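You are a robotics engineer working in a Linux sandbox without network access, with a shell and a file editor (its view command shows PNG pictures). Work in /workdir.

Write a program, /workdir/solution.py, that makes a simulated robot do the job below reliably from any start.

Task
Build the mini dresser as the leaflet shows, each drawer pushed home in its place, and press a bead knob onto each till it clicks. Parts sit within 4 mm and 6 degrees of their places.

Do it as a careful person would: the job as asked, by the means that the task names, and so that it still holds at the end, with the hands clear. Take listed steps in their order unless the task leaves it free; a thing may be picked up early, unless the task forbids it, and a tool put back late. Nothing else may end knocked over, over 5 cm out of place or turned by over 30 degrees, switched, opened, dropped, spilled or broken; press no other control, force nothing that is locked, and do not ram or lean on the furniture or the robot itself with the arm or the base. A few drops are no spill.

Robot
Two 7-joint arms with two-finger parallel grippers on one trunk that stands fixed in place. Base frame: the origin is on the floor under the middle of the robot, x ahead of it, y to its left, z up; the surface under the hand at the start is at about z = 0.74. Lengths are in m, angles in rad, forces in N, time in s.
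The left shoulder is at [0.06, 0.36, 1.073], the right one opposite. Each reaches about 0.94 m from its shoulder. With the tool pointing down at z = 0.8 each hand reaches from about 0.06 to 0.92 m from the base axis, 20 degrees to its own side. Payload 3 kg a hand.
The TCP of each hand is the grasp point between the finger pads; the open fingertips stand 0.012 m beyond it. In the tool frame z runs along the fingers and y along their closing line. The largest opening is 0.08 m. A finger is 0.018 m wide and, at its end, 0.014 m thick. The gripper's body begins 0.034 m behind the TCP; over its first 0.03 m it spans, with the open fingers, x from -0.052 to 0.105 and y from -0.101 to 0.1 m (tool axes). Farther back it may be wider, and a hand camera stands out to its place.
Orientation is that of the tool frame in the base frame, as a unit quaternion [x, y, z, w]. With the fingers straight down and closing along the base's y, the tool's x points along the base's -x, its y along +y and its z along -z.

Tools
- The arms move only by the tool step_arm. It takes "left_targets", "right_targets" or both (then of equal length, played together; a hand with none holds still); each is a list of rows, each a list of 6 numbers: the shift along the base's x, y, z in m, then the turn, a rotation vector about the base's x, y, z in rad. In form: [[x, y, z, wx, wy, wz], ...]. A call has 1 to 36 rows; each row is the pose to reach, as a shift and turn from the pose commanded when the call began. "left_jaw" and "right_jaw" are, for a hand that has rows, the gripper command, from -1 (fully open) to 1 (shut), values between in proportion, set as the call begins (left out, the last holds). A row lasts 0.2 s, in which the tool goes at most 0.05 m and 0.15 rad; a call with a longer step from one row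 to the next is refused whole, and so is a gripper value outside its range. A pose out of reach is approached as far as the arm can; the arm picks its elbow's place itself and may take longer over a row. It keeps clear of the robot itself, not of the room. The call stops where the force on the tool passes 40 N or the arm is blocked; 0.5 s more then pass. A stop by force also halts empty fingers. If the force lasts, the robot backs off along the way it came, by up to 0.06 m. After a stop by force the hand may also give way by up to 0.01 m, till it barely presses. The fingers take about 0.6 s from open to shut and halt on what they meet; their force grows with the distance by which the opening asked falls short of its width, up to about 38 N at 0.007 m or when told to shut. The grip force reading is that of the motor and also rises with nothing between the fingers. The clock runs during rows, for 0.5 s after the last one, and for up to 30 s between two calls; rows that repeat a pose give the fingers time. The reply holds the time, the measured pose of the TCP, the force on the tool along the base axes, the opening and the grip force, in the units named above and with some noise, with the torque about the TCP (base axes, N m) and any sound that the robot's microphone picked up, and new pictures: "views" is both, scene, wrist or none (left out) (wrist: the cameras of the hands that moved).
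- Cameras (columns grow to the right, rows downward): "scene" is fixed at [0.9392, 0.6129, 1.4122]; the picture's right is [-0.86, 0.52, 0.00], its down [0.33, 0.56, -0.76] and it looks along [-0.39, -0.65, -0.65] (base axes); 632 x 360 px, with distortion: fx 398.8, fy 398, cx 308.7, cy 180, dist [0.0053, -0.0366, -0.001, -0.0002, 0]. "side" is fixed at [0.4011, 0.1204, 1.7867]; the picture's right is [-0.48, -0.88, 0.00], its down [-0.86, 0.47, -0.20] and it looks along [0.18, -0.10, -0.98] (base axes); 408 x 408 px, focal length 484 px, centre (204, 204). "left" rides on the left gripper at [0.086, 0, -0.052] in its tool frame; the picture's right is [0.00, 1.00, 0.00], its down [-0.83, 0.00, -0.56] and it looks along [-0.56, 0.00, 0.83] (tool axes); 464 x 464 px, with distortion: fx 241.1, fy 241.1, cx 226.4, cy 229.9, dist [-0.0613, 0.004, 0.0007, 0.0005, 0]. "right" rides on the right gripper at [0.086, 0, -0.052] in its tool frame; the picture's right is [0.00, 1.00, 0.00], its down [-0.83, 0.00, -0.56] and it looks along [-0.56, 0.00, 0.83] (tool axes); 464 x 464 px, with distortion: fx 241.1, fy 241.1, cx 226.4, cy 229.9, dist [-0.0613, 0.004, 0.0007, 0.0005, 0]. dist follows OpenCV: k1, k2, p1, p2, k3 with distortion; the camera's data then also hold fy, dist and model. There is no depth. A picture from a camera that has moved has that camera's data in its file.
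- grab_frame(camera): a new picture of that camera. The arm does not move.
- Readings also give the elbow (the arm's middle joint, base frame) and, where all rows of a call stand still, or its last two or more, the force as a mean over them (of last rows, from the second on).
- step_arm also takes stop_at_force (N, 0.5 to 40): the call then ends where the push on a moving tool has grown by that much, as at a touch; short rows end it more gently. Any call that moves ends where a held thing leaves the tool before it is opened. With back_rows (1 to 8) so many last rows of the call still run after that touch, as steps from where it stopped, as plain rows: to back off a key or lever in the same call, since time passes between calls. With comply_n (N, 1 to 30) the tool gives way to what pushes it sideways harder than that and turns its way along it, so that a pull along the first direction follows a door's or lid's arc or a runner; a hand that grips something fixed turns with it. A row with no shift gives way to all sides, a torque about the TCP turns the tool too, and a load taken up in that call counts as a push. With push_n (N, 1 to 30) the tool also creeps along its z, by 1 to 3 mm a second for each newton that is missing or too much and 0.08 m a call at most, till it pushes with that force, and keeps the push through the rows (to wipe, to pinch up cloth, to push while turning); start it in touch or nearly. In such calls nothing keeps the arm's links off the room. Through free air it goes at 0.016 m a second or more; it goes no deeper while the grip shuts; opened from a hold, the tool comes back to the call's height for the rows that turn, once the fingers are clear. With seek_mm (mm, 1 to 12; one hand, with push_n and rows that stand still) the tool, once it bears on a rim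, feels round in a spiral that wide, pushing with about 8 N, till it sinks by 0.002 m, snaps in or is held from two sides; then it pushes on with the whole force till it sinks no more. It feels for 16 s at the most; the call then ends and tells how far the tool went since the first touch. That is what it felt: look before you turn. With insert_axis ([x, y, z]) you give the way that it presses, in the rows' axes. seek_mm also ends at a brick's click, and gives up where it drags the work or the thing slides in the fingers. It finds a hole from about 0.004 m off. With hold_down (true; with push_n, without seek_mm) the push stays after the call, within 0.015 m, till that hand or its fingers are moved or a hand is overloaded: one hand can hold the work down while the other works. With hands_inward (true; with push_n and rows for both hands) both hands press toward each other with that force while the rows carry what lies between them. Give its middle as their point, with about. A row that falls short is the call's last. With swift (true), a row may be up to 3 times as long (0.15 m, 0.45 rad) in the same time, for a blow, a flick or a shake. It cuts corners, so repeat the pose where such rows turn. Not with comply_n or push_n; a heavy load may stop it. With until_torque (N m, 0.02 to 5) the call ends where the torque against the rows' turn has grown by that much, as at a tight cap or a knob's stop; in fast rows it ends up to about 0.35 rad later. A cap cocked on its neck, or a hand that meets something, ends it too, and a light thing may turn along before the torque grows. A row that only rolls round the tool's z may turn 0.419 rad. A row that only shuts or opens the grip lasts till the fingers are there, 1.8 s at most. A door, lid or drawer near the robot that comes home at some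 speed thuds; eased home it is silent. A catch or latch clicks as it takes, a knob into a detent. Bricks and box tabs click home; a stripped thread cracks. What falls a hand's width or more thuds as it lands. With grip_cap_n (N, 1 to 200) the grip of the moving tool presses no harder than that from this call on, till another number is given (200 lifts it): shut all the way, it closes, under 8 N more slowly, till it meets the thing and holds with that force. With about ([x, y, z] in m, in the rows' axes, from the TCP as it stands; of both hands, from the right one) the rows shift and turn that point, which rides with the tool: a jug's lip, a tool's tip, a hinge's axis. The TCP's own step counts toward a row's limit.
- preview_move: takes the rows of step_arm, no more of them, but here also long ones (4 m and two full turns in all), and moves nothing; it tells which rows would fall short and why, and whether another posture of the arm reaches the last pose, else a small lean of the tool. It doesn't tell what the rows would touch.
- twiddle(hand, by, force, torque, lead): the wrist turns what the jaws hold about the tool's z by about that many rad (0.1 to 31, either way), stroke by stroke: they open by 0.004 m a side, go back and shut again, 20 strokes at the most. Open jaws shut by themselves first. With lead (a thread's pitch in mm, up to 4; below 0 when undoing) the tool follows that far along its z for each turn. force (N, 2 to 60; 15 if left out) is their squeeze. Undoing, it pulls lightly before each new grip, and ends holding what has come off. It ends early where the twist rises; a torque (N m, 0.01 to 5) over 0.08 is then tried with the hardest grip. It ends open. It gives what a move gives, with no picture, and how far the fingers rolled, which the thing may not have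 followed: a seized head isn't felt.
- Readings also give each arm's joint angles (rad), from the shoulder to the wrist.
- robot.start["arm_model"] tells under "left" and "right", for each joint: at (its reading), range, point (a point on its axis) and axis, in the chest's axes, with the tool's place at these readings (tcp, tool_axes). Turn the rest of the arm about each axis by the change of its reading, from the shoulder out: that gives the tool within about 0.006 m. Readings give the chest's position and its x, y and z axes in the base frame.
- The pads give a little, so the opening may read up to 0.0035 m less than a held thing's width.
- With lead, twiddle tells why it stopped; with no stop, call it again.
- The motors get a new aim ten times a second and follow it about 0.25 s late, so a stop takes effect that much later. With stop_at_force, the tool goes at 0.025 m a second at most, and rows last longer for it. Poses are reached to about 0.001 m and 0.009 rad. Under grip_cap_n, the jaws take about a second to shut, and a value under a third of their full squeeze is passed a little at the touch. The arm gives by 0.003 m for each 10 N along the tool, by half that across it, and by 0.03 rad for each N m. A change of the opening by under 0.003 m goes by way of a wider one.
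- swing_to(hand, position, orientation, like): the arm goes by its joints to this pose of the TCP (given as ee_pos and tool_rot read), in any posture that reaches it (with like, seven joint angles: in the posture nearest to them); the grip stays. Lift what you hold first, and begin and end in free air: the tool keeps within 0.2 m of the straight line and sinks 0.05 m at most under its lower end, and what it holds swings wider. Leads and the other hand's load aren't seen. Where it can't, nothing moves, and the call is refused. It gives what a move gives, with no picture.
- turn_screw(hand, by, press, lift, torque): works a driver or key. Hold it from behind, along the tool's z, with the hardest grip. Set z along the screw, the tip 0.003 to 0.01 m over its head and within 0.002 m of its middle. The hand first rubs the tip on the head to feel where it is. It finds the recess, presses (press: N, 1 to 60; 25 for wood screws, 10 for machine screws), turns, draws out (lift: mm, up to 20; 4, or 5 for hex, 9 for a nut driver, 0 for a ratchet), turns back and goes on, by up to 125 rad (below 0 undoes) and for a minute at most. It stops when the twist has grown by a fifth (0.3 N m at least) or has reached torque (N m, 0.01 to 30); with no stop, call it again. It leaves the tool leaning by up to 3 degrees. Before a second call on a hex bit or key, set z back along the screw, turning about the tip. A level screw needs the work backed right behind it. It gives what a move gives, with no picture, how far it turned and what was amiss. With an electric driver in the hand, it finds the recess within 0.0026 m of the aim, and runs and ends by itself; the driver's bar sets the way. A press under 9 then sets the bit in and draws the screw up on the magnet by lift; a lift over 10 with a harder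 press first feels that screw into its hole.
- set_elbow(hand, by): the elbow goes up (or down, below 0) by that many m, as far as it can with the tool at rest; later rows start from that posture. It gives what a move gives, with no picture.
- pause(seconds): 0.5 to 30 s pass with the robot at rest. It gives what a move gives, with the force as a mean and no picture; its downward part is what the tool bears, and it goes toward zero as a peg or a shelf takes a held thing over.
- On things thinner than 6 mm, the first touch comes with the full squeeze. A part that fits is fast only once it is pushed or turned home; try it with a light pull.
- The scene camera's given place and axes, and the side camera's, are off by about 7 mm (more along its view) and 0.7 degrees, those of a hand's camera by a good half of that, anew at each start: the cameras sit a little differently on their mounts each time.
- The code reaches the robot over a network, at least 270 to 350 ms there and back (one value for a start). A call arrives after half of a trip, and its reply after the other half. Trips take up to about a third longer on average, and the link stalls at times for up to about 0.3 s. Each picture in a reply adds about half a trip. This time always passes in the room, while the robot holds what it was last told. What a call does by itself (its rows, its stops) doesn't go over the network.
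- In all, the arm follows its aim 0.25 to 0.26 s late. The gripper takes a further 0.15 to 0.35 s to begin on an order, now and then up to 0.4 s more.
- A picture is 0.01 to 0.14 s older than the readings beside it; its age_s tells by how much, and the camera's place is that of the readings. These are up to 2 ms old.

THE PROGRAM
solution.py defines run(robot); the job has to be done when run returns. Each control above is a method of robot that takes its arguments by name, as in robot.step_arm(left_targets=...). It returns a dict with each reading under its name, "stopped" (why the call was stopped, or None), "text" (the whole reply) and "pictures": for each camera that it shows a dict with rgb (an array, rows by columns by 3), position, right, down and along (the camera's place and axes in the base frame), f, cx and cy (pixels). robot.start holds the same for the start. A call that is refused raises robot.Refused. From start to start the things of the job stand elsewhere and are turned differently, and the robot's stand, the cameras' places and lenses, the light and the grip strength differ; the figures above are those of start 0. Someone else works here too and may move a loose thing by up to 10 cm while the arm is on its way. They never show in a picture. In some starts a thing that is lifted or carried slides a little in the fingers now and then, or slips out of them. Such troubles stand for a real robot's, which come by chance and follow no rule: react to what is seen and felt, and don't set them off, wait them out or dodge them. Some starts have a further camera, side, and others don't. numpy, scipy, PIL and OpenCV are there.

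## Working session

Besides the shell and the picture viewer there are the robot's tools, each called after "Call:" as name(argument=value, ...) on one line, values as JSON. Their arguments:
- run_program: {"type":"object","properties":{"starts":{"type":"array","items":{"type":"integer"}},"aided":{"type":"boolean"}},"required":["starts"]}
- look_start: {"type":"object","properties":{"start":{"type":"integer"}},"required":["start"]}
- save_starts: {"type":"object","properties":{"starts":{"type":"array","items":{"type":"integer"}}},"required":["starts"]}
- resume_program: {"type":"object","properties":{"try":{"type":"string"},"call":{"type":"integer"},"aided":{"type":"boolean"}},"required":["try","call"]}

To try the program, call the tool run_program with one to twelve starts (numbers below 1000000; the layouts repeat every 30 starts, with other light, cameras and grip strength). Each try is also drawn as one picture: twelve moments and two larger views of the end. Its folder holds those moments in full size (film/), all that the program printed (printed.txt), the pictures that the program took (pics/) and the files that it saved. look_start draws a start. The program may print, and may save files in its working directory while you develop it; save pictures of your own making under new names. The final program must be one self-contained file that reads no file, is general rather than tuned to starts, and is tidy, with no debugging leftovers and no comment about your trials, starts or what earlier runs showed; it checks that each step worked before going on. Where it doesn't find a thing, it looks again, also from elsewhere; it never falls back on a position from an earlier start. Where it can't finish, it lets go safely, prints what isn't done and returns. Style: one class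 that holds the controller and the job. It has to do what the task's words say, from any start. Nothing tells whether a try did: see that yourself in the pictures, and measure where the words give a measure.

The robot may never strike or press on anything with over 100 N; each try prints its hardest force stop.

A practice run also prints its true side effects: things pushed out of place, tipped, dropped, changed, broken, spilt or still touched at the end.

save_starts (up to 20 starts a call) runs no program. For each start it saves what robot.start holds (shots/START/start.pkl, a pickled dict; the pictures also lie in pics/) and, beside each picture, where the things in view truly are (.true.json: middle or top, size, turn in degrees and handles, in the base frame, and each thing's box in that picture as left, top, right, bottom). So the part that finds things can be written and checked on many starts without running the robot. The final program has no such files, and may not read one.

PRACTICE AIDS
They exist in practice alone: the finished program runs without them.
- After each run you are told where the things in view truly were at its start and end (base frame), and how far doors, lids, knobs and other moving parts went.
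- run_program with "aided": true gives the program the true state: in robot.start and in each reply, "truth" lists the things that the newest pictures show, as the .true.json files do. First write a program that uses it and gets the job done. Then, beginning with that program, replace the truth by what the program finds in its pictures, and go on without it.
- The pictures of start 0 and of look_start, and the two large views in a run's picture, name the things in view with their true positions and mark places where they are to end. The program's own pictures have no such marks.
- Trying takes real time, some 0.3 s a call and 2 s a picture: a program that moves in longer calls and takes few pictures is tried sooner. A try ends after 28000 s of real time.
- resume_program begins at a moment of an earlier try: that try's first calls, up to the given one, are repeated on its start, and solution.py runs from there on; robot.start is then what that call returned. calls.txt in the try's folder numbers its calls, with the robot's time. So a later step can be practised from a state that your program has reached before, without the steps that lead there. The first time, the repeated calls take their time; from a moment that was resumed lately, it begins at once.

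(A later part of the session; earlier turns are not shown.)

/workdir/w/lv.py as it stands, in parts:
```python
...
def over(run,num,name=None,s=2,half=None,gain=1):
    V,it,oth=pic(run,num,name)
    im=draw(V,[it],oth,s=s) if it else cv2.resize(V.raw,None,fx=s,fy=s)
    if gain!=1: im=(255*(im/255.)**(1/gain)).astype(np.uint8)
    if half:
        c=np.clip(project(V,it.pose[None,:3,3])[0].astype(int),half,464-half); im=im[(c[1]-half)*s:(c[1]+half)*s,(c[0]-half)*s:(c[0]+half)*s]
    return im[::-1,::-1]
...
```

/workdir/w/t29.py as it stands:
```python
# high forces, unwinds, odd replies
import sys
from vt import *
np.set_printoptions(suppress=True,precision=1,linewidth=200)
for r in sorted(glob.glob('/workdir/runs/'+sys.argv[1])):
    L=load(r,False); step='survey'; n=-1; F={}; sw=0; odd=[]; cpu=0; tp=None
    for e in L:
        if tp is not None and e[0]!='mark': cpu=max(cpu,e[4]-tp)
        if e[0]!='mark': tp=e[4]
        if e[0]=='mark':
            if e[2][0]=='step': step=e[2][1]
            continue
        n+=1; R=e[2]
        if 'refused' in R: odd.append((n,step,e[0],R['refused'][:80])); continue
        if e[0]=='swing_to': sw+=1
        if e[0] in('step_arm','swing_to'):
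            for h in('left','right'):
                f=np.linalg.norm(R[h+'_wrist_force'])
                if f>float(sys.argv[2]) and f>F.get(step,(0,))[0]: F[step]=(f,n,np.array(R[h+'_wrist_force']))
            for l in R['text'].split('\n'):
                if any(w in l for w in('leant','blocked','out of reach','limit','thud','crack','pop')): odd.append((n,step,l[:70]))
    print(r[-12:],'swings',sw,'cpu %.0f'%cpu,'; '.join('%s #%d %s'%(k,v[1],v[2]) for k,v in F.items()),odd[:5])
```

```bash
cd /workdir/w; python lv.py 038_start239 'blue drawer' -f | cut -c1-200 | head -40; python lv.py 038_start245 'orange drawer' -f | cut -c1-200| head -30; python - <<'EOF'
from lv import *
ims=[over('038_start239',76,'blue drawer',s=2)[200:900], over('038_start245',63,'orange drawer',s=2)[200:900]]
cv2.imwrite('a.png',np.hstack(ims)[...,::-1])
EOF
```

```text
#447 step blue drawer 0
   fit blue drawer 0.62 v[74] at [7.8 -245.0 2.8 -0.0 1.1 -0.3] 
   fit blue drawer 0.61 v[75] at [-161.7 -0.1 2.3 0.2 0.1 -0.3] 
   fit plinth 0.66 v[76] seat [0.0 0.0 0.0 0.0 0.0 0.0] 
   fit blue drawer 0.04 v[76] seat [-112.8 -4.3 4.1 -1.1 -1.5 1.3] 
   fit blue drawer 0.06 v[76] seat [-115.1 -2.7 -8.8 0.3 0.6 1.7] 
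   fit blue drawer 0.13 v[76] seat [-119.9 -1.0 -21.2 2.0 -3.3 1.6] 
   fit blue drawer 0.08 v[76] seat [-118.6 -1.2 -28.9 0.6 4.6 0.2] 
   fit blue drawer 0.04 v[76] seat [-117.9 -4.5 10.4 0.6 -13.5 0.1] 
   fit blue drawer 0.06 v[76] seat [-111.8 -3.4 -0.4 -0.8 -11.6 -0.1] 
   fit blue drawer 0.04 v[76] seat [-114.5 -3.5 -8.4 0.8 -7.1 1.4] 
   fit blue drawer 0.06 v[76] seat [-118.9 -1.4 -17.7 0.1 -23.7 -1.0] 
   fit blue drawer 0.07 v[76] seat [-116.1 -2.9 -11.6 1.4 -0.3 1.4] 
   fit blue drawer 0.13 v[76] seat [-119.9 -1.1 -21.2 2.0 -3.3 1.4] 
   fit blue drawer 0.12 v[76] seat [-118.8 -0.8 -30.6 1.1 4.5 0.8] 
   fit blue drawer 0.11 v[76] seat [-114.3 -0.6 -35.2 1.1 18.4 -1.0] 
   fit blue drawer 0.05 v[76] seat [-111.4 -7.4 -0.8 4.3 -10.7 -0.3] 
   setback blue drawer the blue drawer is not seen in the fingers
#481 step blue drawer 1
   spot blue drawer 0.74 v[77] at [-193.7 2.7 2.2 0.0 0.0 1.8] 
   fit blue drawer 0.77 v[78] at [-194.1 2.8 3.1 0.0 1.1 1.8] 
   fit blue drawer 0.69 v[79] at [-161.3 -0.5 2.2 0.5 -0.1 -0.4] 
   fit plinth 0.41 v[80] seat [0.0 0.0 0.0 0.0 0.0 0.0] 
   fit blue drawer 0.61 v[80] seat [-111.0 0.7 4.1 -0.0 2.6 -0.5] 
   fit blue drawer 0.62 v[80] seat [-111.0 0.7 4.1 -0.0 2.5 -0.5] 
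   fit blue drawer 0.62 v[80] seat [-111.0 0.6 4.1 -0.0 2.6 -0.6] 
   fit blue drawer 0.62 v[80] seat [-111.0 0.7 4.1 -0.0 2.6 -0.5] 
   fit blue drawer 0.62 v[80] seat [-111.0 0.6 4.1 -0.0 2.6 -0.6] 
   fit blue drawer 0.14 v[80] at [-138.7 -29.4 74.7 0.1 0.8 -0.4] 
   fit blue drawer 0.60 v[80] seat [-110.6 0.7 4.3 0.0 0.1 -0.4] 
   fit blue drawer 0.61 v[80] seat [-111.0 0.7 4.1 -0.0 2.5 -0.5] 
   fit blue drawer 0.56 v[80] seat [-111.1 0.7 4.0 0.0 2.2 -0.5] 
   fit blue drawer 0.62 v[80] seat [-111.0 0.6 4.1 -0.0 2.6 -0.6] 
   fit blue drawer 0.64 v[80] seat [-111.6 0.7 4.4 0.0 1.2 -0.4] 
   fit blue drawer 0.62 v[80] seat [-111.0 0.7 4.1 -0.0 2.6 -0.5] 
   fit blue drawer 0.63 v[80] seat [-111.6 0.7 4.4 0.0 1.2 -0.4] 
   fit blue drawer 0.62 v[80] seat [-111.0 0.7 4.1 -0.0 2.6 -0.5] 
   fit blue drawer 0.61 v[80] seat [-110.6 0.7 4.3 0.0 0.1 -0.4] 
   fit blue drawer 0.61 v[80] seat [-111.0 0.7 4.1 -0.0 2.6 -0.5] 
   fit blue drawer 0.60 v[80] seat [-110.6 0.7 4.3 0.0 0.1 -0.4] 
#256 step orange drawer 0
   fit orange drawer 0.72 v[56] at [-115.2 -154.8 3.0 -0.0 1.2 -0.2] 
#325 step orange drawer 0
   fit orange drawer 0.77 v[61] at [-116.0 -244.0 3.0 -0.3 1.1 0.1] 
   fit orange drawer 0.73 v[62] at [-160.9 0.7 3.0 0.1 -0.9 -1.8] 
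   fit plinth 0.46 v[63] seat [0.0 0.0 0.0 0.0 0.0 0.0] 
   fit orange drawer 0.07 v[63] seat [-115.6 -1.5 0.2 1.0 -2.5 0.1] 
   fit orange drawer 0.11 v[63] seat [-114.7 -2.8 -13.6 -1.5 -10.5 0.3] 
   fit orange drawer 0.10 v[63] seat [-113.8 -3.1 -15.3 -1.6 -9.9 0.1] 
   fit orange drawer 0.19 v[63] seat [-118.6 -4.8 -25.2 -0.7 5.8 -1.2] 
   fit orange drawer 0.08 v[63] seat [-111.4 0.5 9.2 0.3 -3.4 0.4] 
   fit orange drawer 0.07 v[63] seat [-113.2 -0.6 -7.1 -1.0 -2.9 0.8] 
   fit orange drawer 0.11 v[63] seat [-114.4 -2.8 -14.0 -1.7 -10.0 0.3] 
   fit orange drawer 0.10 v[63] seat [-113.8 -3.1 -15.3 -1.7 -10.0 0.1] 
   fit orange drawer 0.08 v[63] seat [-114.9 -1.2 -8.5 -1.6 10.6 -1.3] 
   fit orange drawer 0.09 v[63] seat [-114.4 -1.2 -8.6 -2.2 12.6 -2.0] 
   fit orange drawer 0.21 v[63] seat [-119.0 -4.3 -22.3 -1.4 10.1 -1.8] 
   fit orange drawer 0.18 v[63] seat [-118.0 -5.1 -26.3 -0.6 7.8 -1.6] 
   fit orange drawer 0.09 v[63] seat [-114.0 -2.9 -15.6 -2.7 -10.5 -0.1] 
   setback orange drawer the orange drawer is not seen in the fingers
#358 step orange drawer 1
   spot orange drawer 0.74 v[64] at [-181.2 -2.1 2.6 0.0 0.0 -7.5] 
   fit orange drawer 0.74 v[65] at [-181.2 -2.5 2.9 0.1 1.1 -7.5] 
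   fit orange drawer 0.80 v[66] at [-161.0 -0.5 2.8 0.1 -0.9 0.5] 
   fit plinth 0.51 v[67] seat [0.0 0.0 0.0 0.0 0.0 0.0] 
   fit orange drawer 0.58 v[67] seat [-113.2 -0.7 2.5 -0.3 3.1 0.7] 
   fit orange drawer 0.57 v[67] seat [-113.2 -0.7 2.5 -0.3 3.1 0.8] 
   fit orange drawer 0.56 v[67] seat [-113.2 -0.7 2.5 -0.3 3.1 0.7] 
   fit orange drawer 0.62 v[67] seat [-114.7 -0.8 2.9 -0.3 1.0 0.7] 
   fit orange drawer 0.63 v[67] seat [-114.7 -0.8 2.9 -0.4 1.1 0.8] 
```

View /workdir/w/a.png

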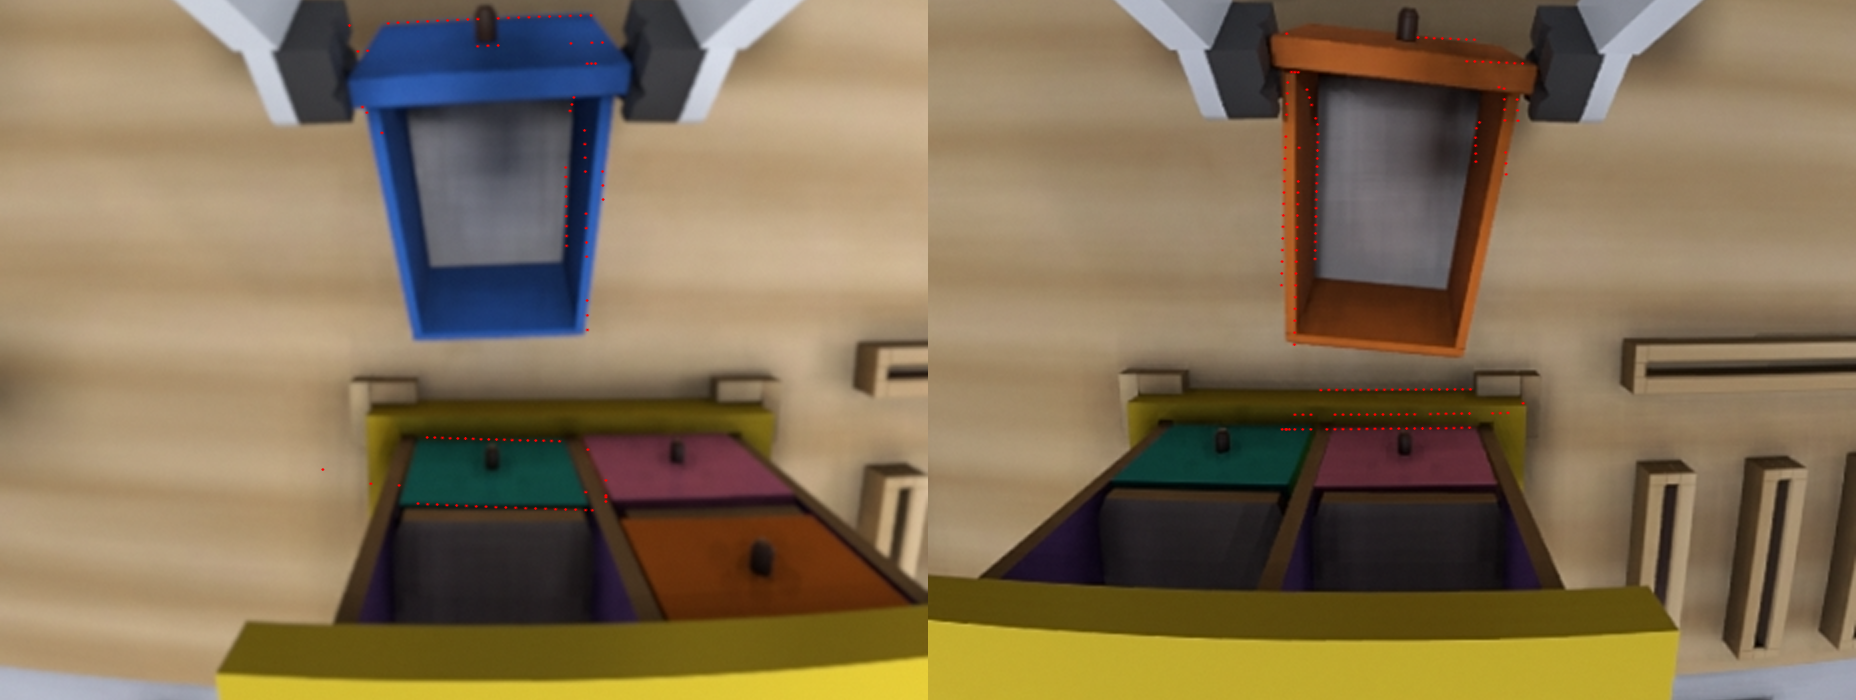

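Call:
run_program(starts=[246,247,248,249,250,251,252,253,254,255,256,257])

```text
start 246: the program ran to its end; ended at 1083 s after 659 calls; force stops 0; side effects: none; picture: runs/039_start246/film.png
truly, at the start (base frame, m): side panel middle [0.66, 0.332, 0.805], turned 0.0 degrees; middle panel middle [0.66, 0.285, 0.805], turned 0.0 degrees; side panel middle [0.66, 0.238, 0.805], turned -180.0 degrees; wide panel middle [0.57, 0.285, 0.805], turned -90.0 degrees; card shelf middle [0.65, 0.43, 0.759], turned -90.0 degrees; card shelf middle [0.525, 0.43, 0.759], turned -90.0 degrees; dresser top middle [0.424, 0.262, 0.761], turned 91.0 degrees; card drawer middle [0.518, -0.15, 0.769], turned -90.0 degrees; card drawer middle [0.643, -0.06, 0.769], turned -90.0 degrees; card drawer middle [0.518, -0.06, 0.769], turned -90.0 degrees; card drawer middle [0.643, -0.15, 0.769], turned -90.0 degrees; bead knob middle [0.661, -0.24, 0.756], turned -90.0 degrees; bead knob middle [0.601, -0.24, 0.756], turned -90.0 degrees; bead knob middle [0.541, -0.24, 0.756], turned -90.0 degrees; bead knob middle [0.481, -0.24, 0.756], turned -90.0 degrees; mini dresser leaflet middle [0.847, 0.062, 0.873], turned -87.0 degrees
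truly, at the end (base frame, m): side panel middle [0.631, 0.154, 0.809], turned 0.0 degrees; middle panel middle [0.631, 0.096, 0.809], turned 0.0 degrees; side panel middle [0.631, 0.038, 0.809], turned -180.0 degrees; wide panel middle [0.678, 0.096, 0.809], turned -90.0 degrees; card shelf middle [0.633, 0.127, 0.812], turned -90.0 degrees; card shelf middle [0.633, 0.066, 0.813], turned -90.0 degrees; dresser top middle [0.637, 0.097, 0.872], turned -90.0 degrees; card drawer middle [0.629, 0.126, 0.787], turned -90.0 degrees; card drawer middle [0.629, 0.065, 0.787], turned -90.0 degrees; card drawer middle [0.63, 0.127, 0.836], turned -90.0 degrees; card drawer middle [0.631, 0.067, 0.836], turned -90.0 degrees; bead knob middle [0.584, 0.067, 0.836], turned -90.0 degrees; bead knob middle [0.582, 0.126, 0.787], turned -90.0 degrees; bead knob middle [0.583, 0.127, 0.836], turned -90.0 degrees; bead knob middle [0.582, 0.065, 0.787], turned -90.0 degrees; mini dresser board middle [0.565, 0.095, 0.75], turned -90.0 degrees
left shelf: the left shelf is not home
The dresser is built.

start 247: the program ran to its end; ended at 1052 s after 655 calls; force stops 0; side effects: none; picture: runs/039_start247/film.png
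truly, at the start (base frame, m): side panel middle [0.56, 0.332, 0.805], turned 0.0 degrees; middle panel middle [0.56, 0.285, 0.805], turned 0.0 degrees; side panel middle [0.56, 0.238, 0.805], turned -180.0 degrees; wide panel middle [0.47, 0.285, 0.805], turned -90.0 degrees; card shelf middle [0.55, 0.43, 0.759], turned -90.0 degrees; card shelf middle [0.425, 0.43, 0.759], turned -90.0 degrees; dresser top middle [0.372, 0.295, 0.761], turned 75.0 degrees; card drawer middle [0.418, -0.15, 0.769], turned -90.0 degrees; card drawer middle [0.543, -0.06, 0.769], turned -90.0 degrees; card drawer middle [0.418, -0.06, 0.769], turned -90.0 degrees; card drawer middle [0.543, -0.15, 0.769], turned -90.0 degrees; bead knob middle [0.562, -0.24, 0.756], turned -90.0 degrees; bead knob middle [0.502, -0.24, 0.756], turned -90.0 degrees; bead knob middle [0.442, -0.24, 0.756], turned -90.0 degrees; bead knob middle [0.382, -0.24, 0.756], turned -90.0 degrees; grooved plinth middle [0.535, 0.095, 0.757], turned -90.0 degrees
truly, at the end (base frame, m): side panel middle [0.531, 0.154, 0.809], turned 0.0 degrees; middle panel middle [0.531, 0.097, 0.809], turned 0.0 degrees; side panel middle [0.531, 0.038, 0.809], turned -180.0 degrees; wide panel middle [0.578, 0.096, 0.809], turned -90.0 degrees; card shelf middle [0.533, 0.127, 0.813], turned -90.0 degrees; card shelf middle [0.534, 0.066, 0.813], turned 90.0 degrees; dresser top middle [0.537, 0.097, 0.872], turned -90.0 degrees; card drawer middle [0.529, 0.126, 0.787], turned -90.0 degrees; card drawer middle [0.529, 0.065, 0.787], turned -90.0 degrees; card drawer middle [0.529, 0.127, 0.836], turned -90.0 degrees; card drawer middle [0.53, 0.066, 0.836], turned -90.0 degrees; bead knob middle [0.484, 0.066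, 0.836], turned -90.0 degrees; bead knob middle [0.482, 0.065, 0.787], turned -90.0 degrees; bead knob middle [0.483, 0.127, 0.836], turned -90.0 degrees; bead knob middle [0.482, 0.126, 0.787], turned -90.0 degrees; mini dresser board middle [0.465, 0.095, 0.75], turned -90.0 degrees
The dresser is built.

start 248: the program ran to its end; ended at 1122 s after 711 calls; force stops 0; side effects: none; picture: runs/039_start248/film.png
truly, at the start (base frame, m): side panel middle [0.76, 0.332, 0.805], turned 0.0 degrees; middle panel middle [0.76, 0.285, 0.805], turned 0.0 degrees; side panel middle [0.76, 0.238, 0.805], turned -180.0 degrees; wide panel middle [0.67, 0.285, 0.805], turned -90.0 degrees; card shelf middle [0.75, 0.43, 0.759], turned -90.0 degrees; card shelf middle [0.625, 0.43, 0.759], turned -90.0 degrees; dresser top middle [0.584, 0.188, 0.761], turned -87.0 degrees; card drawer middle [0.618, -0.15, 0.769], turned -90.0 degrees; card drawer middle [0.743, -0.06, 0.769], turned -90.0 degrees; card drawer middle [0.618, -0.06, 0.769], turned -90.0 degrees; card drawer middle [0.743, -0.15, 0.769], turned -90.0 degrees; bead knob middle [0.762, -0.24, 0.756], turned -90.0 degrees; bead knob middle [0.702, -0.24, 0.756], turned -90.0 degrees; bead knob middle [0.642, -0.24, 0.756], turned -90.0 degrees; bead knob middle [0.582, -0.24, 0.756], turned -90.0 degrees; mini dresser board middle [0.665, 0.095, 0.75], turned -90.0 degrees
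truly, at the end (base frame, m): side panel middle [0.731, 0.153, 0.809], turned 0.0 degrees; middle panel middle [0.731, 0.095, 0.809], turned 0.0 degrees; side panel middle [0.731, 0.037, 0.809], turned 180.0 degrees; wide panel middle [0.778, 0.095, 0.809], turned -90.0 degrees; card shelf middle [0.733, 0.125, 0.812], turned -90.0 degrees; card shelf middle [0.733, 0.065, 0.812], turned -90.0 degrees; dresser top middle [0.737, 0.095, 0.872], turned -90.0 degrees; card drawer middle [0.729, 0.125, 0.787], turned -90.0 degrees; card drawer middle [0.729, 0.065, 0.787], turned -90.0 degrees; card drawer middle [0.73, 0.126, 0.836], turned -90.0 degrees; card drawer middle [0.73, 0.065, 0.836], turned -90.0 degrees; bead knob middle [0.683, 0.126, 0.836], turned -90.0 degrees; bead knob middle [0.684, 0.065, 0.836], turned -90.0 degrees; bead knob middle [0.682, 0.065, 0.787], turned -90.0 degrees; bead knob middle [0.682, 0.125, 0.787], turned -90.0 degrees; mini dresser board middle [0.665, 0.095, 0.75], turned -90.0 degrees
left shelf: the left shelf slipped out of the fingers
The dresser is built.

start 249: the program ran to its end; ended at 1167 s after 714 calls; force stops 0; side effects: none; picture: runs/039_start249/film.png
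truly, at the start (base frame, m): side panel middle [0.61, 0.232, 0.805], turned 0.0 degrees; middle panel middle [0.61, 0.185, 0.805], turned 0.0 degrees; side panel middle [0.61, 0.138, 0.805], turned -180.0 degrees; wide panel middle [0.52, 0.185, 0.805], turned -90.0 degrees; card shelf middle [0.6, 0.33, 0.759], turned -90.0 degrees; card shelf middle [0.475, 0.33, 0.759], turned -90.0 degrees; dresser top middle [0.434, 0.053, 0.761], turned -96.0 degrees; card drawer middle [0.468, -0.25, 0.769], turned -90.0 degrees; card drawer middle [0.593, -0.16, 0.769], turned -90.0 degrees; card drawer middle [0.468, -0.16, 0.769], turned -90.0 degrees; card drawer middle [0.593, -0.25, 0.769], turned -90.0 degrees; bead knob middle [0.612, -0.34, 0.756], turned -90.0 degrees; bead knob middle [0.552, -0.34, 0.756], turned -90.0 degrees; bead knob middle [0.492, -0.34, 0.756], turned -90.0 degrees; bead knob middle [0.432, -0.34, 0.756], turned -90.0 degrees; mini dresser leaflet middle [0.809, 0.063, 0.873], turned -86.0 degrees
truly, at the end (base frame, m): side panel middle [0.581, 0.054, 0.809], turned 0.0 degrees; middle panel middle [0.581, -0.004, 0.809], turned 0.0 degrees; side panel middle [0.581, -0.062, 0.809], turned -180.0 degrees; wide panel middle [0.628, -0.004, 0.809], turned -90.0 degrees; card shelf middle [0.584, 0.026, 0.812], turned -91.0 degrees; card shelf middle [0.583, -0.034, 0.813], turned 90.0 degrees; dresser top middle [0.587, -0.004, 0.872], turned -90.0 degrees; card drawer middle [0.579, 0.026, 0.787], turned -90.0 degrees; card drawer middle [0.579, -0.034, 0.787], turned -90.0 degrees; card drawer middle [0.581, 0.026, 0.836], turned -90.0 degrees; card drawer middle [0.581, -0.034, 0.836], turned -90.0 degrees; bead knob middle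 [0.534, -0.034, 0.836], turned -90.0 degrees; bead knob middle [0.533, -0.035, 0.787], turned -90.0 degrees; bead knob middle [0.534, 0.026, 0.836], turned -90.0 degrees; bead knob middle [0.533, 0.026, 0.787], turned -90.0 degrees; mini dresser board middle [0.515, -0.005, 0.75], turned -90.0 degrees
orange drawer: the orange drawer has slid in the fingers
The dresser is built.

start 250: the program ran to its end; ended at 1370 s after 787 calls; force stops 0; side effects: none; picture: runs/039_start250/film.png
truly, at the start (base frame, m): side panel middle [0.61, 0.332, 0.805], turned 0.0 degrees; middle panel middle [0.61, 0.285, 0.805], turned 0.0 degrees; side panel middle [0.61, 0.238, 0.805], turned -180.0 degrees; wide panel middle [0.52, 0.285, 0.805], turned -90.0 degrees; card shelf middle [0.6, 0.43, 0.759], turned -90.0 degrees; card shelf middle [0.475, 0.43, 0.759], turned -90.0 degrees; dresser top middle [0.425, 0.092, 0.761], turned -20.0 degrees; card drawer middle [0.468, -0.15, 0.769], turned -90.0 degrees; card drawer middle [0.593, -0.06, 0.769], turned -90.0 degrees; card drawer middle [0.468, -0.06, 0.769], turned -90.0 degrees; card drawer middle [0.593, -0.15, 0.769], turned -90.0 degrees; bead knob middle [0.612, -0.24, 0.756], turned -90.0 degrees; bead knob middle [0.552, -0.24, 0.756], turned -90.0 degrees; bead knob middle [0.492, -0.24, 0.756], turned -90.0 degrees; bead knob middle [0.432, -0.24, 0.756], turned -90.0 degrees; mini dresser board middle [0.515, 0.095, 0.75], turned -90.0 degrees
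truly, at the end (base frame, m): side panel middle [0.581, 0.153, 0.809], turned 0.0 degrees; middle panel middle [0.581, 0.095, 0.809], turned 0.0 degrees; side panel middle [0.581, 0.037, 0.809], turned -180.0 degrees; wide panel middle [0.628, 0.095, 0.809], turned -90.0 degrees; card shelf middle [0.583, 0.126, 0.812], turned -90.0 degrees; card shelf middle [0.583, 0.064, 0.813], turned -90.0 degrees; dresser top middle [0.587, 0.095, 0.872], turned -90.0 degrees; card drawer middle [0.579, 0.126, 0.787], turned -90.0 degrees; card drawer middle [0.579, 0.066, 0.787], turned -90.0 degrees; card drawer middle [0.58, 0.126, 0.836], turned -90.0 degrees; card drawer middle [0.581, 0.064, 0.836], turned -90.0 degrees; bead knob middle [0.534, 0.063, 0.836], turned -90.0 degrees; bead knob middle [0.532, 0.066, 0.787], turned -90.0 degrees; bead knob middle [0.533, 0.126, 0.836], turned -90.0 degrees; bead knob middle [0.532, 0.125, 0.787], turned -90.0 degrees; mini dresser board middle [0.515, 0.095, 0.75], turned -90.0 degrees
right shelf: the right shelf is not seen in the fingers
right shelf: the right shelf had to be laid down for a better grip
right shelf: the right shelf slipped out of the fingers
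right shelf: the right shelf slipped out of the fingers
The dresser is built.

start 251: the program ran to its end; ended at 1051 s after 647 calls; force stops 0; side effects: none; picture: runs/039_start251/film.png
truly, at the start (base frame, m): side panel middle [0.76, 0.332, 0.805], turned 0.0 degrees; middle panel middle [0.76, 0.285, 0.805], turned 0.0 degrees; side panel middle [0.76, 0.238, 0.805], turned -180.0 degrees; wide panel middle [0.67, 0.285, 0.805], turned -90.0 degrees; card shelf middle [0.75, 0.43, 0.759], turned -90.0 degrees; card shelf middle [0.625, 0.43, 0.759], turned -90.0 degrees; dresser top middle [0.545, 0.229, 0.761], turned 78.0 degrees; card drawer middle [0.618, -0.15, 0.769], turned -90.0 degrees; card drawer middle [0.743, -0.06, 0.769], turned -90.0 degrees; card drawer middle [0.618, -0.06, 0.769], turned -90.0 degrees; card drawer middle [0.743, -0.15, 0.769], turned -90.0 degrees; bead knob middle [0.762, -0.24, 0.756], turned -90.0 degrees; bead knob middle [0.702, -0.24, 0.756], turned -90.0 degrees; bead knob middle [0.642, -0.24, 0.756], turned -90.0 degrees; bead knob middle [0.582, -0.24, 0.756], turned -90.0 degrees; mini dresser board middle [0.665, 0.095, 0.75], turned -90.0 degrees
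truly, at the end (base frame, m): side panel middle [0.731, 0.154, 0.809], turned 0.0 degrees; middle panel middle [0.731, 0.096, 0.809], turned 0.0 degrees; side panel middle [0.731, 0.038, 0.809], turned -180.0 degrees; wide panel middle [0.778, 0.096, 0.809], turned -90.0 degrees; card shelf middle [0.733, 0.127, 0.813], turned -90.0 degrees; card shelf middle [0.733, 0.066, 0.812], turned -90.0 degrees; dresser top middle [0.737, 0.097, 0.872], turned -90.0 degrees; card drawer middle [0.729, 0.126, 0.787], turned -90.0 degrees; card drawer middle [0.729, 0.066, 0.787], turned -90.0 degrees; card drawer middle [0.73, 0.127, 0.836], turned -91.0 degrees; card drawer middle [0.73, 0.066, 0.836], turned -90.0 degrees; bead knob middle [0.684, 0.066, 0.836], turned -90.0 degrees; bead knob middle [0.682, 0.066, 0.787], turned -90.0 degrees; bead knob middle [0.683, 0.128, 0.836], turned -91.0 degrees; bead knob middle [0.683, 0.126, 0.787], turned -90.0 degrees; mini dresser board middle [0.665, 0.095, 0.75], turned -90.0 degrees
The dresser is built.

start 252: the program ran to its end; ended at 1132 s after 711 calls; force stops 0; side effects: none; picture: runs/039_start252/film.png
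truly, at the start (base frame, m): side panel middle [0.66, 0.332, 0.805], turned 0.0 degrees; middle panel middle [0.66, 0.285, 0.805], turned 0.0 degrees; side panel middle [0.66, 0.238, 0.805], turned -180.0 degrees; wide panel middle [0.57, 0.285, 0.805], turned -90.0 degrees; card shelf middle [0.65, 0.43, 0.759], turned -90.0 degrees; card shelf middle [0.525, 0.43, 0.759], turned -90.0 degrees; dresser top middle [0.463, 0.21, 0.761], turned 143.0 degrees; card drawer middle [0.518, -0.15, 0.769], turned -90.0 degrees; card drawer middle [0.643, -0.06, 0.769], turned -90.0 degrees; card drawer middle [0.518, -0.06, 0.769], turned -90.0 degrees; card drawer middle [0.643, -0.15, 0.769], turned -90.0 degrees; bead knob middle [0.661, -0.24, 0.756], turned -90.0 degrees; bead knob middle [0.601, -0.24, 0.756], turned -90.0 degrees; bead knob middle [0.541, -0.24, 0.756], turned -90.0 degrees; bead knob middle [0.481, -0.24, 0.756], turned -90.0 degrees; mini dresser board middle [0.565, 0.095, 0.75], turned -90.0 degrees
truly, at the end (base frame, m): side panel middle [0.631, 0.153, 0.809], turned 0.0 degrees; middle panel middle [0.631, 0.095, 0.809], turned 0.0 degrees; side panel middle [0.631, 0.037, 0.809], turned -180.0 degrees; wide panel middle [0.678, 0.095, 0.809], turned -90.0 degrees; card shelf middle [0.633, 0.125, 0.812], turned -90.0 degrees; card shelf middle [0.634, 0.065, 0.812], turned -90.0 degrees; dresser top middle [0.637, 0.095, 0.872], turned -90.0 degrees; card drawer middle [0.629, 0.125, 0.787], turned -90.0 degrees; card drawer middle [0.629, 0.065, 0.787], turned -90.0 degrees; card drawer middle [0.63, 0.125, 0.836], turned -90.0 degrees; card drawer middle [0.631, 0.065, 0.836], turned -90.0 degrees; bead knob middle [0.584, 0.065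, 0.836], turned -90.0 degrees; bead knob middle [0.583, 0.065, 0.787], turned -90.0 degrees; bead knob middle [0.583, 0.125, 0.836], turned -90.0 degrees; bead knob middle [0.582, 0.125, 0.787], turned -90.0 degrees; mini dresser board middle [0.565, 0.095, 0.75], turned -90.0 degrees
The dresser is built.

start 253: the program ran to its end; ended at 1078 s after 663 calls; force stops 0; side effects: none; picture: runs/039_start253/film.png
truly, at the start (base frame, m): side panel middle [0.61, 0.182, 0.805], turned 0.0 degrees; middle panel middle [0.61, 0.135, 0.805], turned 0.0 degrees; side panel middle [0.61, 0.088, 0.805], turned -180.0 degrees; wide panel middle [0.52, 0.135, 0.805], turned -90.0 degrees; card shelf middle [0.6, 0.28, 0.759], turned -90.0 degrees; card shelf middle [0.475, 0.28, 0.759], turned -90.0 degrees; dresser top middle [0.422, 0.135, 0.761], turned -90.0 degrees; card drawer middle [0.468, -0.3, 0.769], turned -90.0 degrees; card drawer middle [0.593, -0.21, 0.769], turned -90.0 degrees; card drawer middle [0.468, -0.21, 0.769], turned -90.0 degrees; card drawer middle [0.593, -0.3, 0.769], turned -90.0 degrees; bead knob middle [0.612, -0.39, 0.756], turned -90.0 degrees; bead knob middle [0.552, -0.39, 0.756], turned -90.0 degrees; bead knob middle [0.492, -0.39, 0.756], turned -90.0 degrees; bead knob middle [0.432, -0.39, 0.756], turned -90.0 degrees; grooved plinth middle [0.585, -0.055, 0.757], turned -90.0 degrees
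truly, at the end (base frame, m): side panel middle [0.581, 0.003, 0.809], turned 0.0 degrees; middle panel middle [0.581, -0.055, 0.809], turned 0.0 degrees; side panel middle [0.581, -0.113, 0.809], turned 180.0 degrees; wide panel middle [0.628, -0.055, 0.809], turned -90.0 degrees; card shelf middle [0.583, -0.024, 0.812], turned -90.0 degrees; card shelf middle [0.582, -0.085, 0.812], turned 90.0 degrees; dresser top middle [0.586, -0.055, 0.872], turned -90.0 degrees; card drawer middle [0.579, -0.025, 0.787], turned -90.0 degrees; card drawer middle [0.579, -0.085, 0.787], turned -90.0 degrees; card drawer middle [0.58, -0.025, 0.836], turned -90.0 degrees; card drawer middle [0.58, -0.085, 0.836], turned -90.0 degrees; bead knob middle [0.533, -0.025, 0.836], turned -90.0 degrees; bead knob middle [0.533, -0.085, 0.836], turned -90.0 degrees; bead knob middle [0.532, -0.085, 0.787], turned -90.0 degrees; bead knob middle [0.532, -0.025, 0.787], turned -90.0 degrees; mini dresser board middle [0.515, -0.055, 0.75], turned -90.0 degrees
teal drawer: the fingers did not close on the teal drawer
The dresser is built.

start 254: the program ran to its end; ended at 1204 s after 735 calls; force stops 0; side effects: none; picture: runs/039_start254/film.png
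truly, at the start (base frame, m): side panel middle [0.61, 0.232, 0.805], turned 0.0 degrees; middle panel middle [0.61, 0.185, 0.805], turned 0.0 degrees; side panel middle [0.61, 0.138, 0.805], turned -180.0 degrees; wide panel middle [0.52, 0.185, 0.805], turned -90.0 degrees; card shelf middle [0.6, 0.33, 0.759], turned -90.0 degrees; card shelf middle [0.475, 0.33, 0.759], turned -90.0 degrees; dresser top middle [0.422, 0.185, 0.761], turned -90.0 degrees; card drawer middle [0.468, -0.25, 0.769], turned -90.0 degrees; card drawer middle [0.593, -0.16, 0.769], turned -90.0 degrees; card drawer middle [0.468, -0.16, 0.769], turned -90.0 degrees; card drawer middle [0.593, -0.25, 0.769], turned -90.0 degrees; bead knob middle [0.612, -0.34, 0.756], turned -90.0 degrees; bead knob middle [0.552, -0.34, 0.756], turned -90.0 degrees; bead knob middle [0.492, -0.34, 0.756], turned -90.0 degrees; bead knob middle [0.432, -0.34, 0.756], turned -90.0 degrees; grooved plinth middle [0.585, -0.005, 0.757], turned -90.0 degrees
truly, at the end (base frame, m): side panel middle [0.581, 0.053, 0.809], turned 0.0 degrees; middle panel middle [0.581, -0.005, 0.809], turned 0.0 degrees; side panel middle [0.581, -0.063, 0.809], turned 180.0 degrees; wide panel middle [0.628, -0.005, 0.809], turned -90.0 degrees; card shelf middle [0.583, 0.024, 0.812], turned -90.0 degrees; card shelf middle [0.583, -0.036, 0.812], turned 90.0 degrees; dresser top middle [0.587, -0.005, 0.872], turned -90.0 degrees; card drawer middle [0.579, 0.025, 0.787], turned -90.0 degrees; card drawer middle [0.579, -0.036, 0.787], turned -90.0 degrees; card drawer middle [0.58, 0.025, 0.836], turned -90.0 degrees; card drawer middle [0.581, -0.035, 0.836], turned -90.0 degrees; bead knob middle [0.534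, -0.035, 0.836], turned -90.0 degrees; bead knob middle [0.532, -0.036, 0.787], turned -90.0 degrees; bead knob middle [0.533, 0.025, 0.836], turned -90.0 degrees; bead knob middle [0.532, 0.025, 0.787], turned -90.0 degrees; mini dresser board middle [0.515, -0.005, 0.75], turned -90.0 degrees
right shelf: the right shelf slipped out of the fingers
The dresser is built.

start 255: the program ran to its end; ended at 1092 s after 652 calls; force stops 0; side effects: none; picture: runs/039_start255/film.png
truly, at the start (base frame, m): side panel middle [0.71, 0.282, 0.805], turned 0.0 degrees; middle panel middle [0.71, 0.235, 0.805], turned 0.0 degrees; side panel middle [0.71, 0.188, 0.805], turned -180.0 degrees; wide panel middle [0.62, 0.235, 0.805], turned -90.0 degrees; card shelf middle [0.7, 0.38, 0.759], turned -90.0 degrees; card shelf middle [0.575, 0.38, 0.759], turned -90.0 degrees; dresser top middle [0.525, 0.035, 0.761], turned 119.0 degrees; card drawer middle [0.568, -0.2, 0.769], turned -90.0 degrees; card drawer middle [0.693, -0.11, 0.769], turned -90.0 degrees; card drawer middle [0.568, -0.11, 0.769], turned -90.0 degrees; card drawer middle [0.693, -0.2, 0.769], turned -90.0 degrees; bead knob middle [0.711, -0.29, 0.756], turned -90.0 degrees; bead knob middle [0.651, -0.29, 0.756], turned -90.0 degrees; bead knob middle [0.591, -0.29, 0.756], turned -90.0 degrees; bead knob middle [0.531, -0.29, 0.756], turned -90.0 degrees; mini dresser leaflet middle [0.898, -0.068, 0.873], turned -89.0 degrees
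truly, at the end (base frame, m): side panel middle [0.681, 0.103, 0.809], turned 0.0 degrees; middle panel middle [0.681, 0.045, 0.809], turned 0.0 degrees; side panel middle [0.681, -0.013, 0.809], turned -180.0 degrees; wide panel middle [0.728, 0.045, 0.809], turned -90.0 degrees; card shelf middle [0.684, 0.076, 0.812], turned -90.0 degrees; card shelf middle [0.683, 0.014, 0.813], turned -89.0 degrees; dresser top middle [0.687, 0.045, 0.872], turned -90.0 degrees; card drawer middle [0.679, 0.076, 0.787], turned -90.0 degrees; card drawer middle [0.679, 0.014, 0.787], turned -90.0 degrees; card drawer middle [0.68, 0.076, 0.836], turned -90.0 degrees; card drawer middle [0.68, 0.014, 0.836], turned -90.0 degrees; bead knob middle [0.633, 0.076, 0.836], turned -90.0 degrees; bead knob middle [0.633, 0.014, 0.836], turned -90.0 degrees; bead knob middle [0.632, 0.076, 0.787], turned -90.0 degrees; bead knob middle [0.633, 0.014, 0.787], turned -90.0 degrees; mini dresser board middle [0.615, 0.045, 0.75], turned -90.0 degrees
The dresser is built.

start 256: the program ran to its end; ended at 1132 s after 667 calls; force stops 0; side effects: none; picture: runs/039_start256/film.png
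truly, at the start (base frame, m): side panel middle [0.61, 0.332, 0.805], turned 0.0 degrees; middle panel middle [0.61, 0.285, 0.805], turned 0.0 degrees; side panel middle [0.61, 0.238, 0.805], turned -180.0 degrees; wide panel middle [0.52, 0.285, 0.805], turned -90.0 degrees; card shelf middle [0.6, 0.43, 0.759], turned -90.0 degrees; card shelf middle [0.475, 0.43, 0.759], turned -90.0 degrees; dresser top middle [0.415, 0.246, 0.761], turned -129.0 degrees; card drawer middle [0.468, -0.15, 0.769], turned -90.0 degrees; card drawer middle [0.593, -0.06, 0.769], turned -90.0 degrees; card drawer middle [0.468, -0.06, 0.769], turned -90.0 degrees; card drawer middle [0.593, -0.15, 0.769], turned -90.0 degrees; bead knob middle [0.612, -0.24, 0.756], turned -90.0 degrees; bead knob middle [0.552, -0.24, 0.756], turned -90.0 degrees; bead knob middle [0.492, -0.24, 0.756], turned -90.0 degrees; bead knob middle [0.432, -0.24, 0.756], turned -90.0 degrees; mini dresser board middle [0.515, 0.095, 0.75], turned -90.0 degrees
truly, at the end (base frame, m): side panel middle [0.581, 0.154, 0.809], turned 0.0 degrees; middle panel middle [0.581, 0.096, 0.809], turned 0.0 degrees; side panel middle [0.581, 0.037, 0.809], turned -180.0 degrees; wide panel middle [0.628, 0.096, 0.809], turned -90.0 degrees; card shelf middle [0.583, 0.127, 0.812], turned -90.0 degrees; card shelf middle [0.583, 0.065, 0.813], turned 90.0 degrees; dresser top middle [0.587, 0.096, 0.872], turned -90.0 degrees; card drawer middle [0.579, 0.126, 0.787], turned -91.0 degrees; card drawer middle [0.579, 0.065, 0.787], turned -90.0 degrees; card drawer middle [0.58, 0.126, 0.836], turned -91.0 degrees; card drawer middle [0.581, 0.065, 0.836], turned -90.0 degrees; bead knob middle [0.534, 0.065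, 0.836], turned -90.0 degrees; bead knob middle [0.532, 0.065, 0.787], turned -90.0 degrees; bead knob middle [0.533, 0.127, 0.836], turned -91.0 degrees; bead knob middle [0.532, 0.126, 0.787], turned -91.0 degrees; mini dresser board middle [0.515, 0.095, 0.75], turned -90.0 degrees
top: the top slipped out of the fingers
The dresser is built.

start 257: the program ran to its end; ended at 1157 s after 688 calls; force stops 0; side effects: none; picture: runs/039_start257/film.png
truly, at the start (base frame, m): side panel middle [0.71, 0.282, 0.805], turned 0.0 degrees; middle panel middle [0.71, 0.235, 0.805], turned 0.0 degrees; side panel middle [0.71, 0.188, 0.805], turned -180.0 degrees; wide panel middle [0.62, 0.235, 0.805], turned -90.0 degrees; card shelf middle [0.7, 0.38, 0.759], turned -90.0 degrees; card shelf middle [0.575, 0.38, 0.759], turned -90.0 degrees; dresser top middle [0.509, 0.191, 0.761], turned 31.0 degrees; card drawer middle [0.568, -0.2, 0.769], turned -90.0 degrees; card drawer middle [0.693, -0.11, 0.769], turned -90.0 degrees; card drawer middle [0.568, -0.11, 0.769], turned -90.0 degrees; card drawer middle [0.693, -0.2, 0.769], turned -90.0 degrees; bead knob middle [0.712, -0.29, 0.756], turned -90.0 degrees; bead knob middle [0.652, -0.29, 0.756], turned -90.0 degrees; bead knob middle [0.592, -0.29, 0.756], turned -90.0 degrees; bead knob middle [0.532, -0.29, 0.756], turned -90.0 degrees; mini dresser board middle [0.615, 0.045, 0.75], turned -90.0 degrees
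truly, at the end (base frame, m): side panel middle [0.681, 0.103, 0.809], turned 0.0 degrees; middle panel middle [0.681, 0.045, 0.809], turned 0.0 degrees; side panel middle [0.681, -0.013, 0.809], turned -180.0 degrees; wide panel middle [0.728, 0.045, 0.809], turned -90.0 degrees; card shelf middle [0.683, 0.075, 0.812], turned -90.0 degrees; card shelf middle [0.684, 0.014, 0.813], turned -91.0 degrees; dresser top middle [0.687, 0.045, 0.872], turned -90.0 degrees; card drawer middle [0.679, 0.075, 0.787], turned -90.0 degrees; card drawer middle [0.679, 0.015, 0.787], turned -90.0 degrees; card drawer middle [0.68, 0.077, 0.836], turned -90.0 degrees; card drawer middle [0.681, 0.013, 0.836], turned -90.0 degrees; bead knob middle [0.633, 0.076, 0.836], turned -90.0 degrees; bead knob middle [0.632, 0.076, 0.787], turned -90.0 degrees; bead knob middle [0.634, 0.013, 0.836], turned -90.0 degrees; bead knob middle [0.632, 0.015, 0.787], turned -90.0 degrees; mini dresser board middle [0.615, 0.045, 0.75], turned -90.0 degrees
The dresser is built.
```

```bash
cd /workdir/w; python t17.py 39 2>&1 | grep -v 'picks 28$' | cut -c1-170; python t29.py '039*' 14 2>&1 | cut -c1-260; python lv.py 039_start246 'left shelf' -f | grep -v creep | cut -c1-150 | head -24;  python lv.py 039_start253 'teal drawer' -a | grep -v creep | cut -c1-170 | head -22
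```

```text
039_start247 picks 28 
     slide middle panel [  3.3  -0.  -20.4  -0.3   0.9   0. ] pick3
039_start248 picks 29 
     DROP left shelf left #207 pick6: before [-0.6 -0.2 15.1] after [-0.6  0.2 16.2] dt 1.2..2.5 
039_start249 picks 30 
     slide orange drawer [ -1.9   0.9 -14.4   0.5   3.3   1.3] pick16
039_start250 picks 32 
     DROP right shelf left #194 pick7: before [ 0.3  0.5 15.7] after [-67.7   1.5  55.6] dt 1.3..7.1  
     DROP right shelf left #210 pick8: before [30.6 32.8 76.7] after [29.3 31.8 19.1] dt 7.4..12.5 
039_start254 picks 29 
     slide right panel [-4.3  0.5 -5.6  0.4  8.  -0. ] pick2 
     slide right panel [ -4.    0.5 -11.    0.3   4.   -0. ] pick2 
     DROP right shelf left #152 pick5: before [ 0.1  0.4 14.8] after [-40.8   0.1  56.6] dt 1.3..5.3 
039_start256 picks 29 
     DROP top left #200 pick7: before [0. 0. 0.] after [-0.4 -0.1 24.2] dt 0.0..2.3 
039_start246 swings 0 cpu 3  []
039_start247 swings 1 cpu 3  []
039_start248 swings 0 cpu 3  []
039_start249 swings 0 cpu 4  []
039_start250 swings 1 cpu 5  []
039_start251 swings 0 cpu 4  []
039_start252 swings 0 cpu 5  []
039_start253 swings 0 cpu 4  []
039_start254 swings 0 cpu 4  []
039_start255 swings 0 cpu 3  []
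039_start256 swings 0 cpu 3  []
039_start257 swings 0 cpu 4  []
#139 step left shelf 0
   fit left shelf 0.82 v[40] at [11.1 335.2 -6.0 -0.1 -0.1 -179.6] 
   fit plinth 0.74 v[41] seat [0.0 0.0 0.0 0.0 0.0 0.0] 
   fit left shelf 0.88 v[41, 42] seat [-100.4 0.1 3.7 0.2 -0.2 -1.0] 
   slid left shelf [1.0 -0.0 0.1 0.0 -0.0 -0.6]
   fit middle panel 0.71 v[41, 42] seat [0.6 -0.1 0.4 0.1 0.0 0.2] 
   fit left panel 0.78 v[41, 42] seat [-0.1 0.7 0.0 -0.0 0.4 0.2] 
   sway left shelf [-0.2 0.6]
   enter left shelf [-21.9 0.9 2.2 0.2 0.1 0.2] [0.1 0.7 -0.6]
   fit plinth 0.77 v[43] seat [0.0 0.0 0.0 0.0 0.0 0.0] 
   fit left shelf 0.76 v[43, 44] seat [3.7 -0.0 -0.1 0.0 -0.1 -0.2] 
   setback left shelf the left shelf is not home
#167 step left shelf 1
   fit plinth 0.79 v[45] seat [0.0 0.0 0.0 0.0 0.0 0.0] 
   fit left shelf 0.74 v[45, 46] seat [2.7 -0.3 -0.1 0.0 -0.1 -0.1] 
#279 step teal drawer 0
  #281 512s r r21 [-24.9 -156.6 85.7 90.4 -0.0 -9.8] F [0.5 -0.4 0.1] w25.8  
  #284 514s r r1 [-26.7 -156.3 64.6 90.1 -1.1 -10.2] F [-0.1 0.0 -0.2] w25.8  
  #285 516s r r9 [-26.6 -156.2 25.2 90.1 -1.0 -10.2] F [0.8 0.0 0.7] w25.8  
  #286 518s r r5 [-25.7 -153.4 20.1 90.5 -0.4 -9.9] F [0.1 -0.1 0.0] w25.8  
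  #287 520s r r2 [-26.6 -155.2 20.2 90.7 -1.0 -9.8] F [0.0 0.7 -0.1] w25.8  
  #288 521s r r2 [-26.5 -155.2 20.4 90.7 -0.8 -9.8] F [0.2 -0.1 0.2] w0.0  
  #289 523s r r2 [-26.4 -155.2 20.4 90.7 -0.8 -9.8] F [0.1 -0.3 -0.4] w26.0  
  #290 524s r r3 [-25.3 -155.6 76.6 90.7 -0.8 -9.8] F [-0.3 -0.8 -1.5] w26.0  
   setback teal drawer the fingers did not close on the teal drawer
#290 step teal drawer 1
  #292 526s r r3 [51.3 -154.1 77.4 90.7 -1.1 -9.7] F [0.2 -1.0 0.2] w22.0  
   fit teal drawer 0.01 v[60] at [9.1 -158.2 2.4 0.1 0.7 -5.9] 
   spot teal drawer 0.52 v[60] seat [-58.3 -78.8 -19.4 0.0 0.0 -12.9] 
  #295 530s r r9 [-99.2 -101.6 84.0 77.6 4.0 17.7] F [-0.7 0.3 -0.3] w26.2  
  #298 532s r r1 [-96.8 -101.6 62.8 78.5 3.7 18.6] F [0.3 -0.3 -0.2] w26.2  
  #299 535s r r9 [-97.0 -102.4 24.4 78.5 3.7 18.6] F [0.4 -0.3 -0.6] w26.2  
  #300 537s r r5 [-96.6 -101.5 19.3 77.8 3.5 18.4] F [0.6 -0.1 0.0] w26.2  
  #301 538s r r1 [-97.4 -103.4 19.3 78.5 3.9 18.6] F [-0.1 -0.3 0.5] w26.2  
  #302 539s r r2 [-97.4 -103.5 19.4 78.5 3.9 18.6] F [-0.5 -0.4 0.2] w5.5  
  #303 540s r r2 [-98.4 -103.6 33.5 78.5 3.9 18.6] F [0.5 0.9 -0.1] w5.5  
  #305 544s r r9 [-195.3 2.4 42.2 90.1 -0.2 17.9] F [-0.2 0.1 0.1] w5.5  
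```

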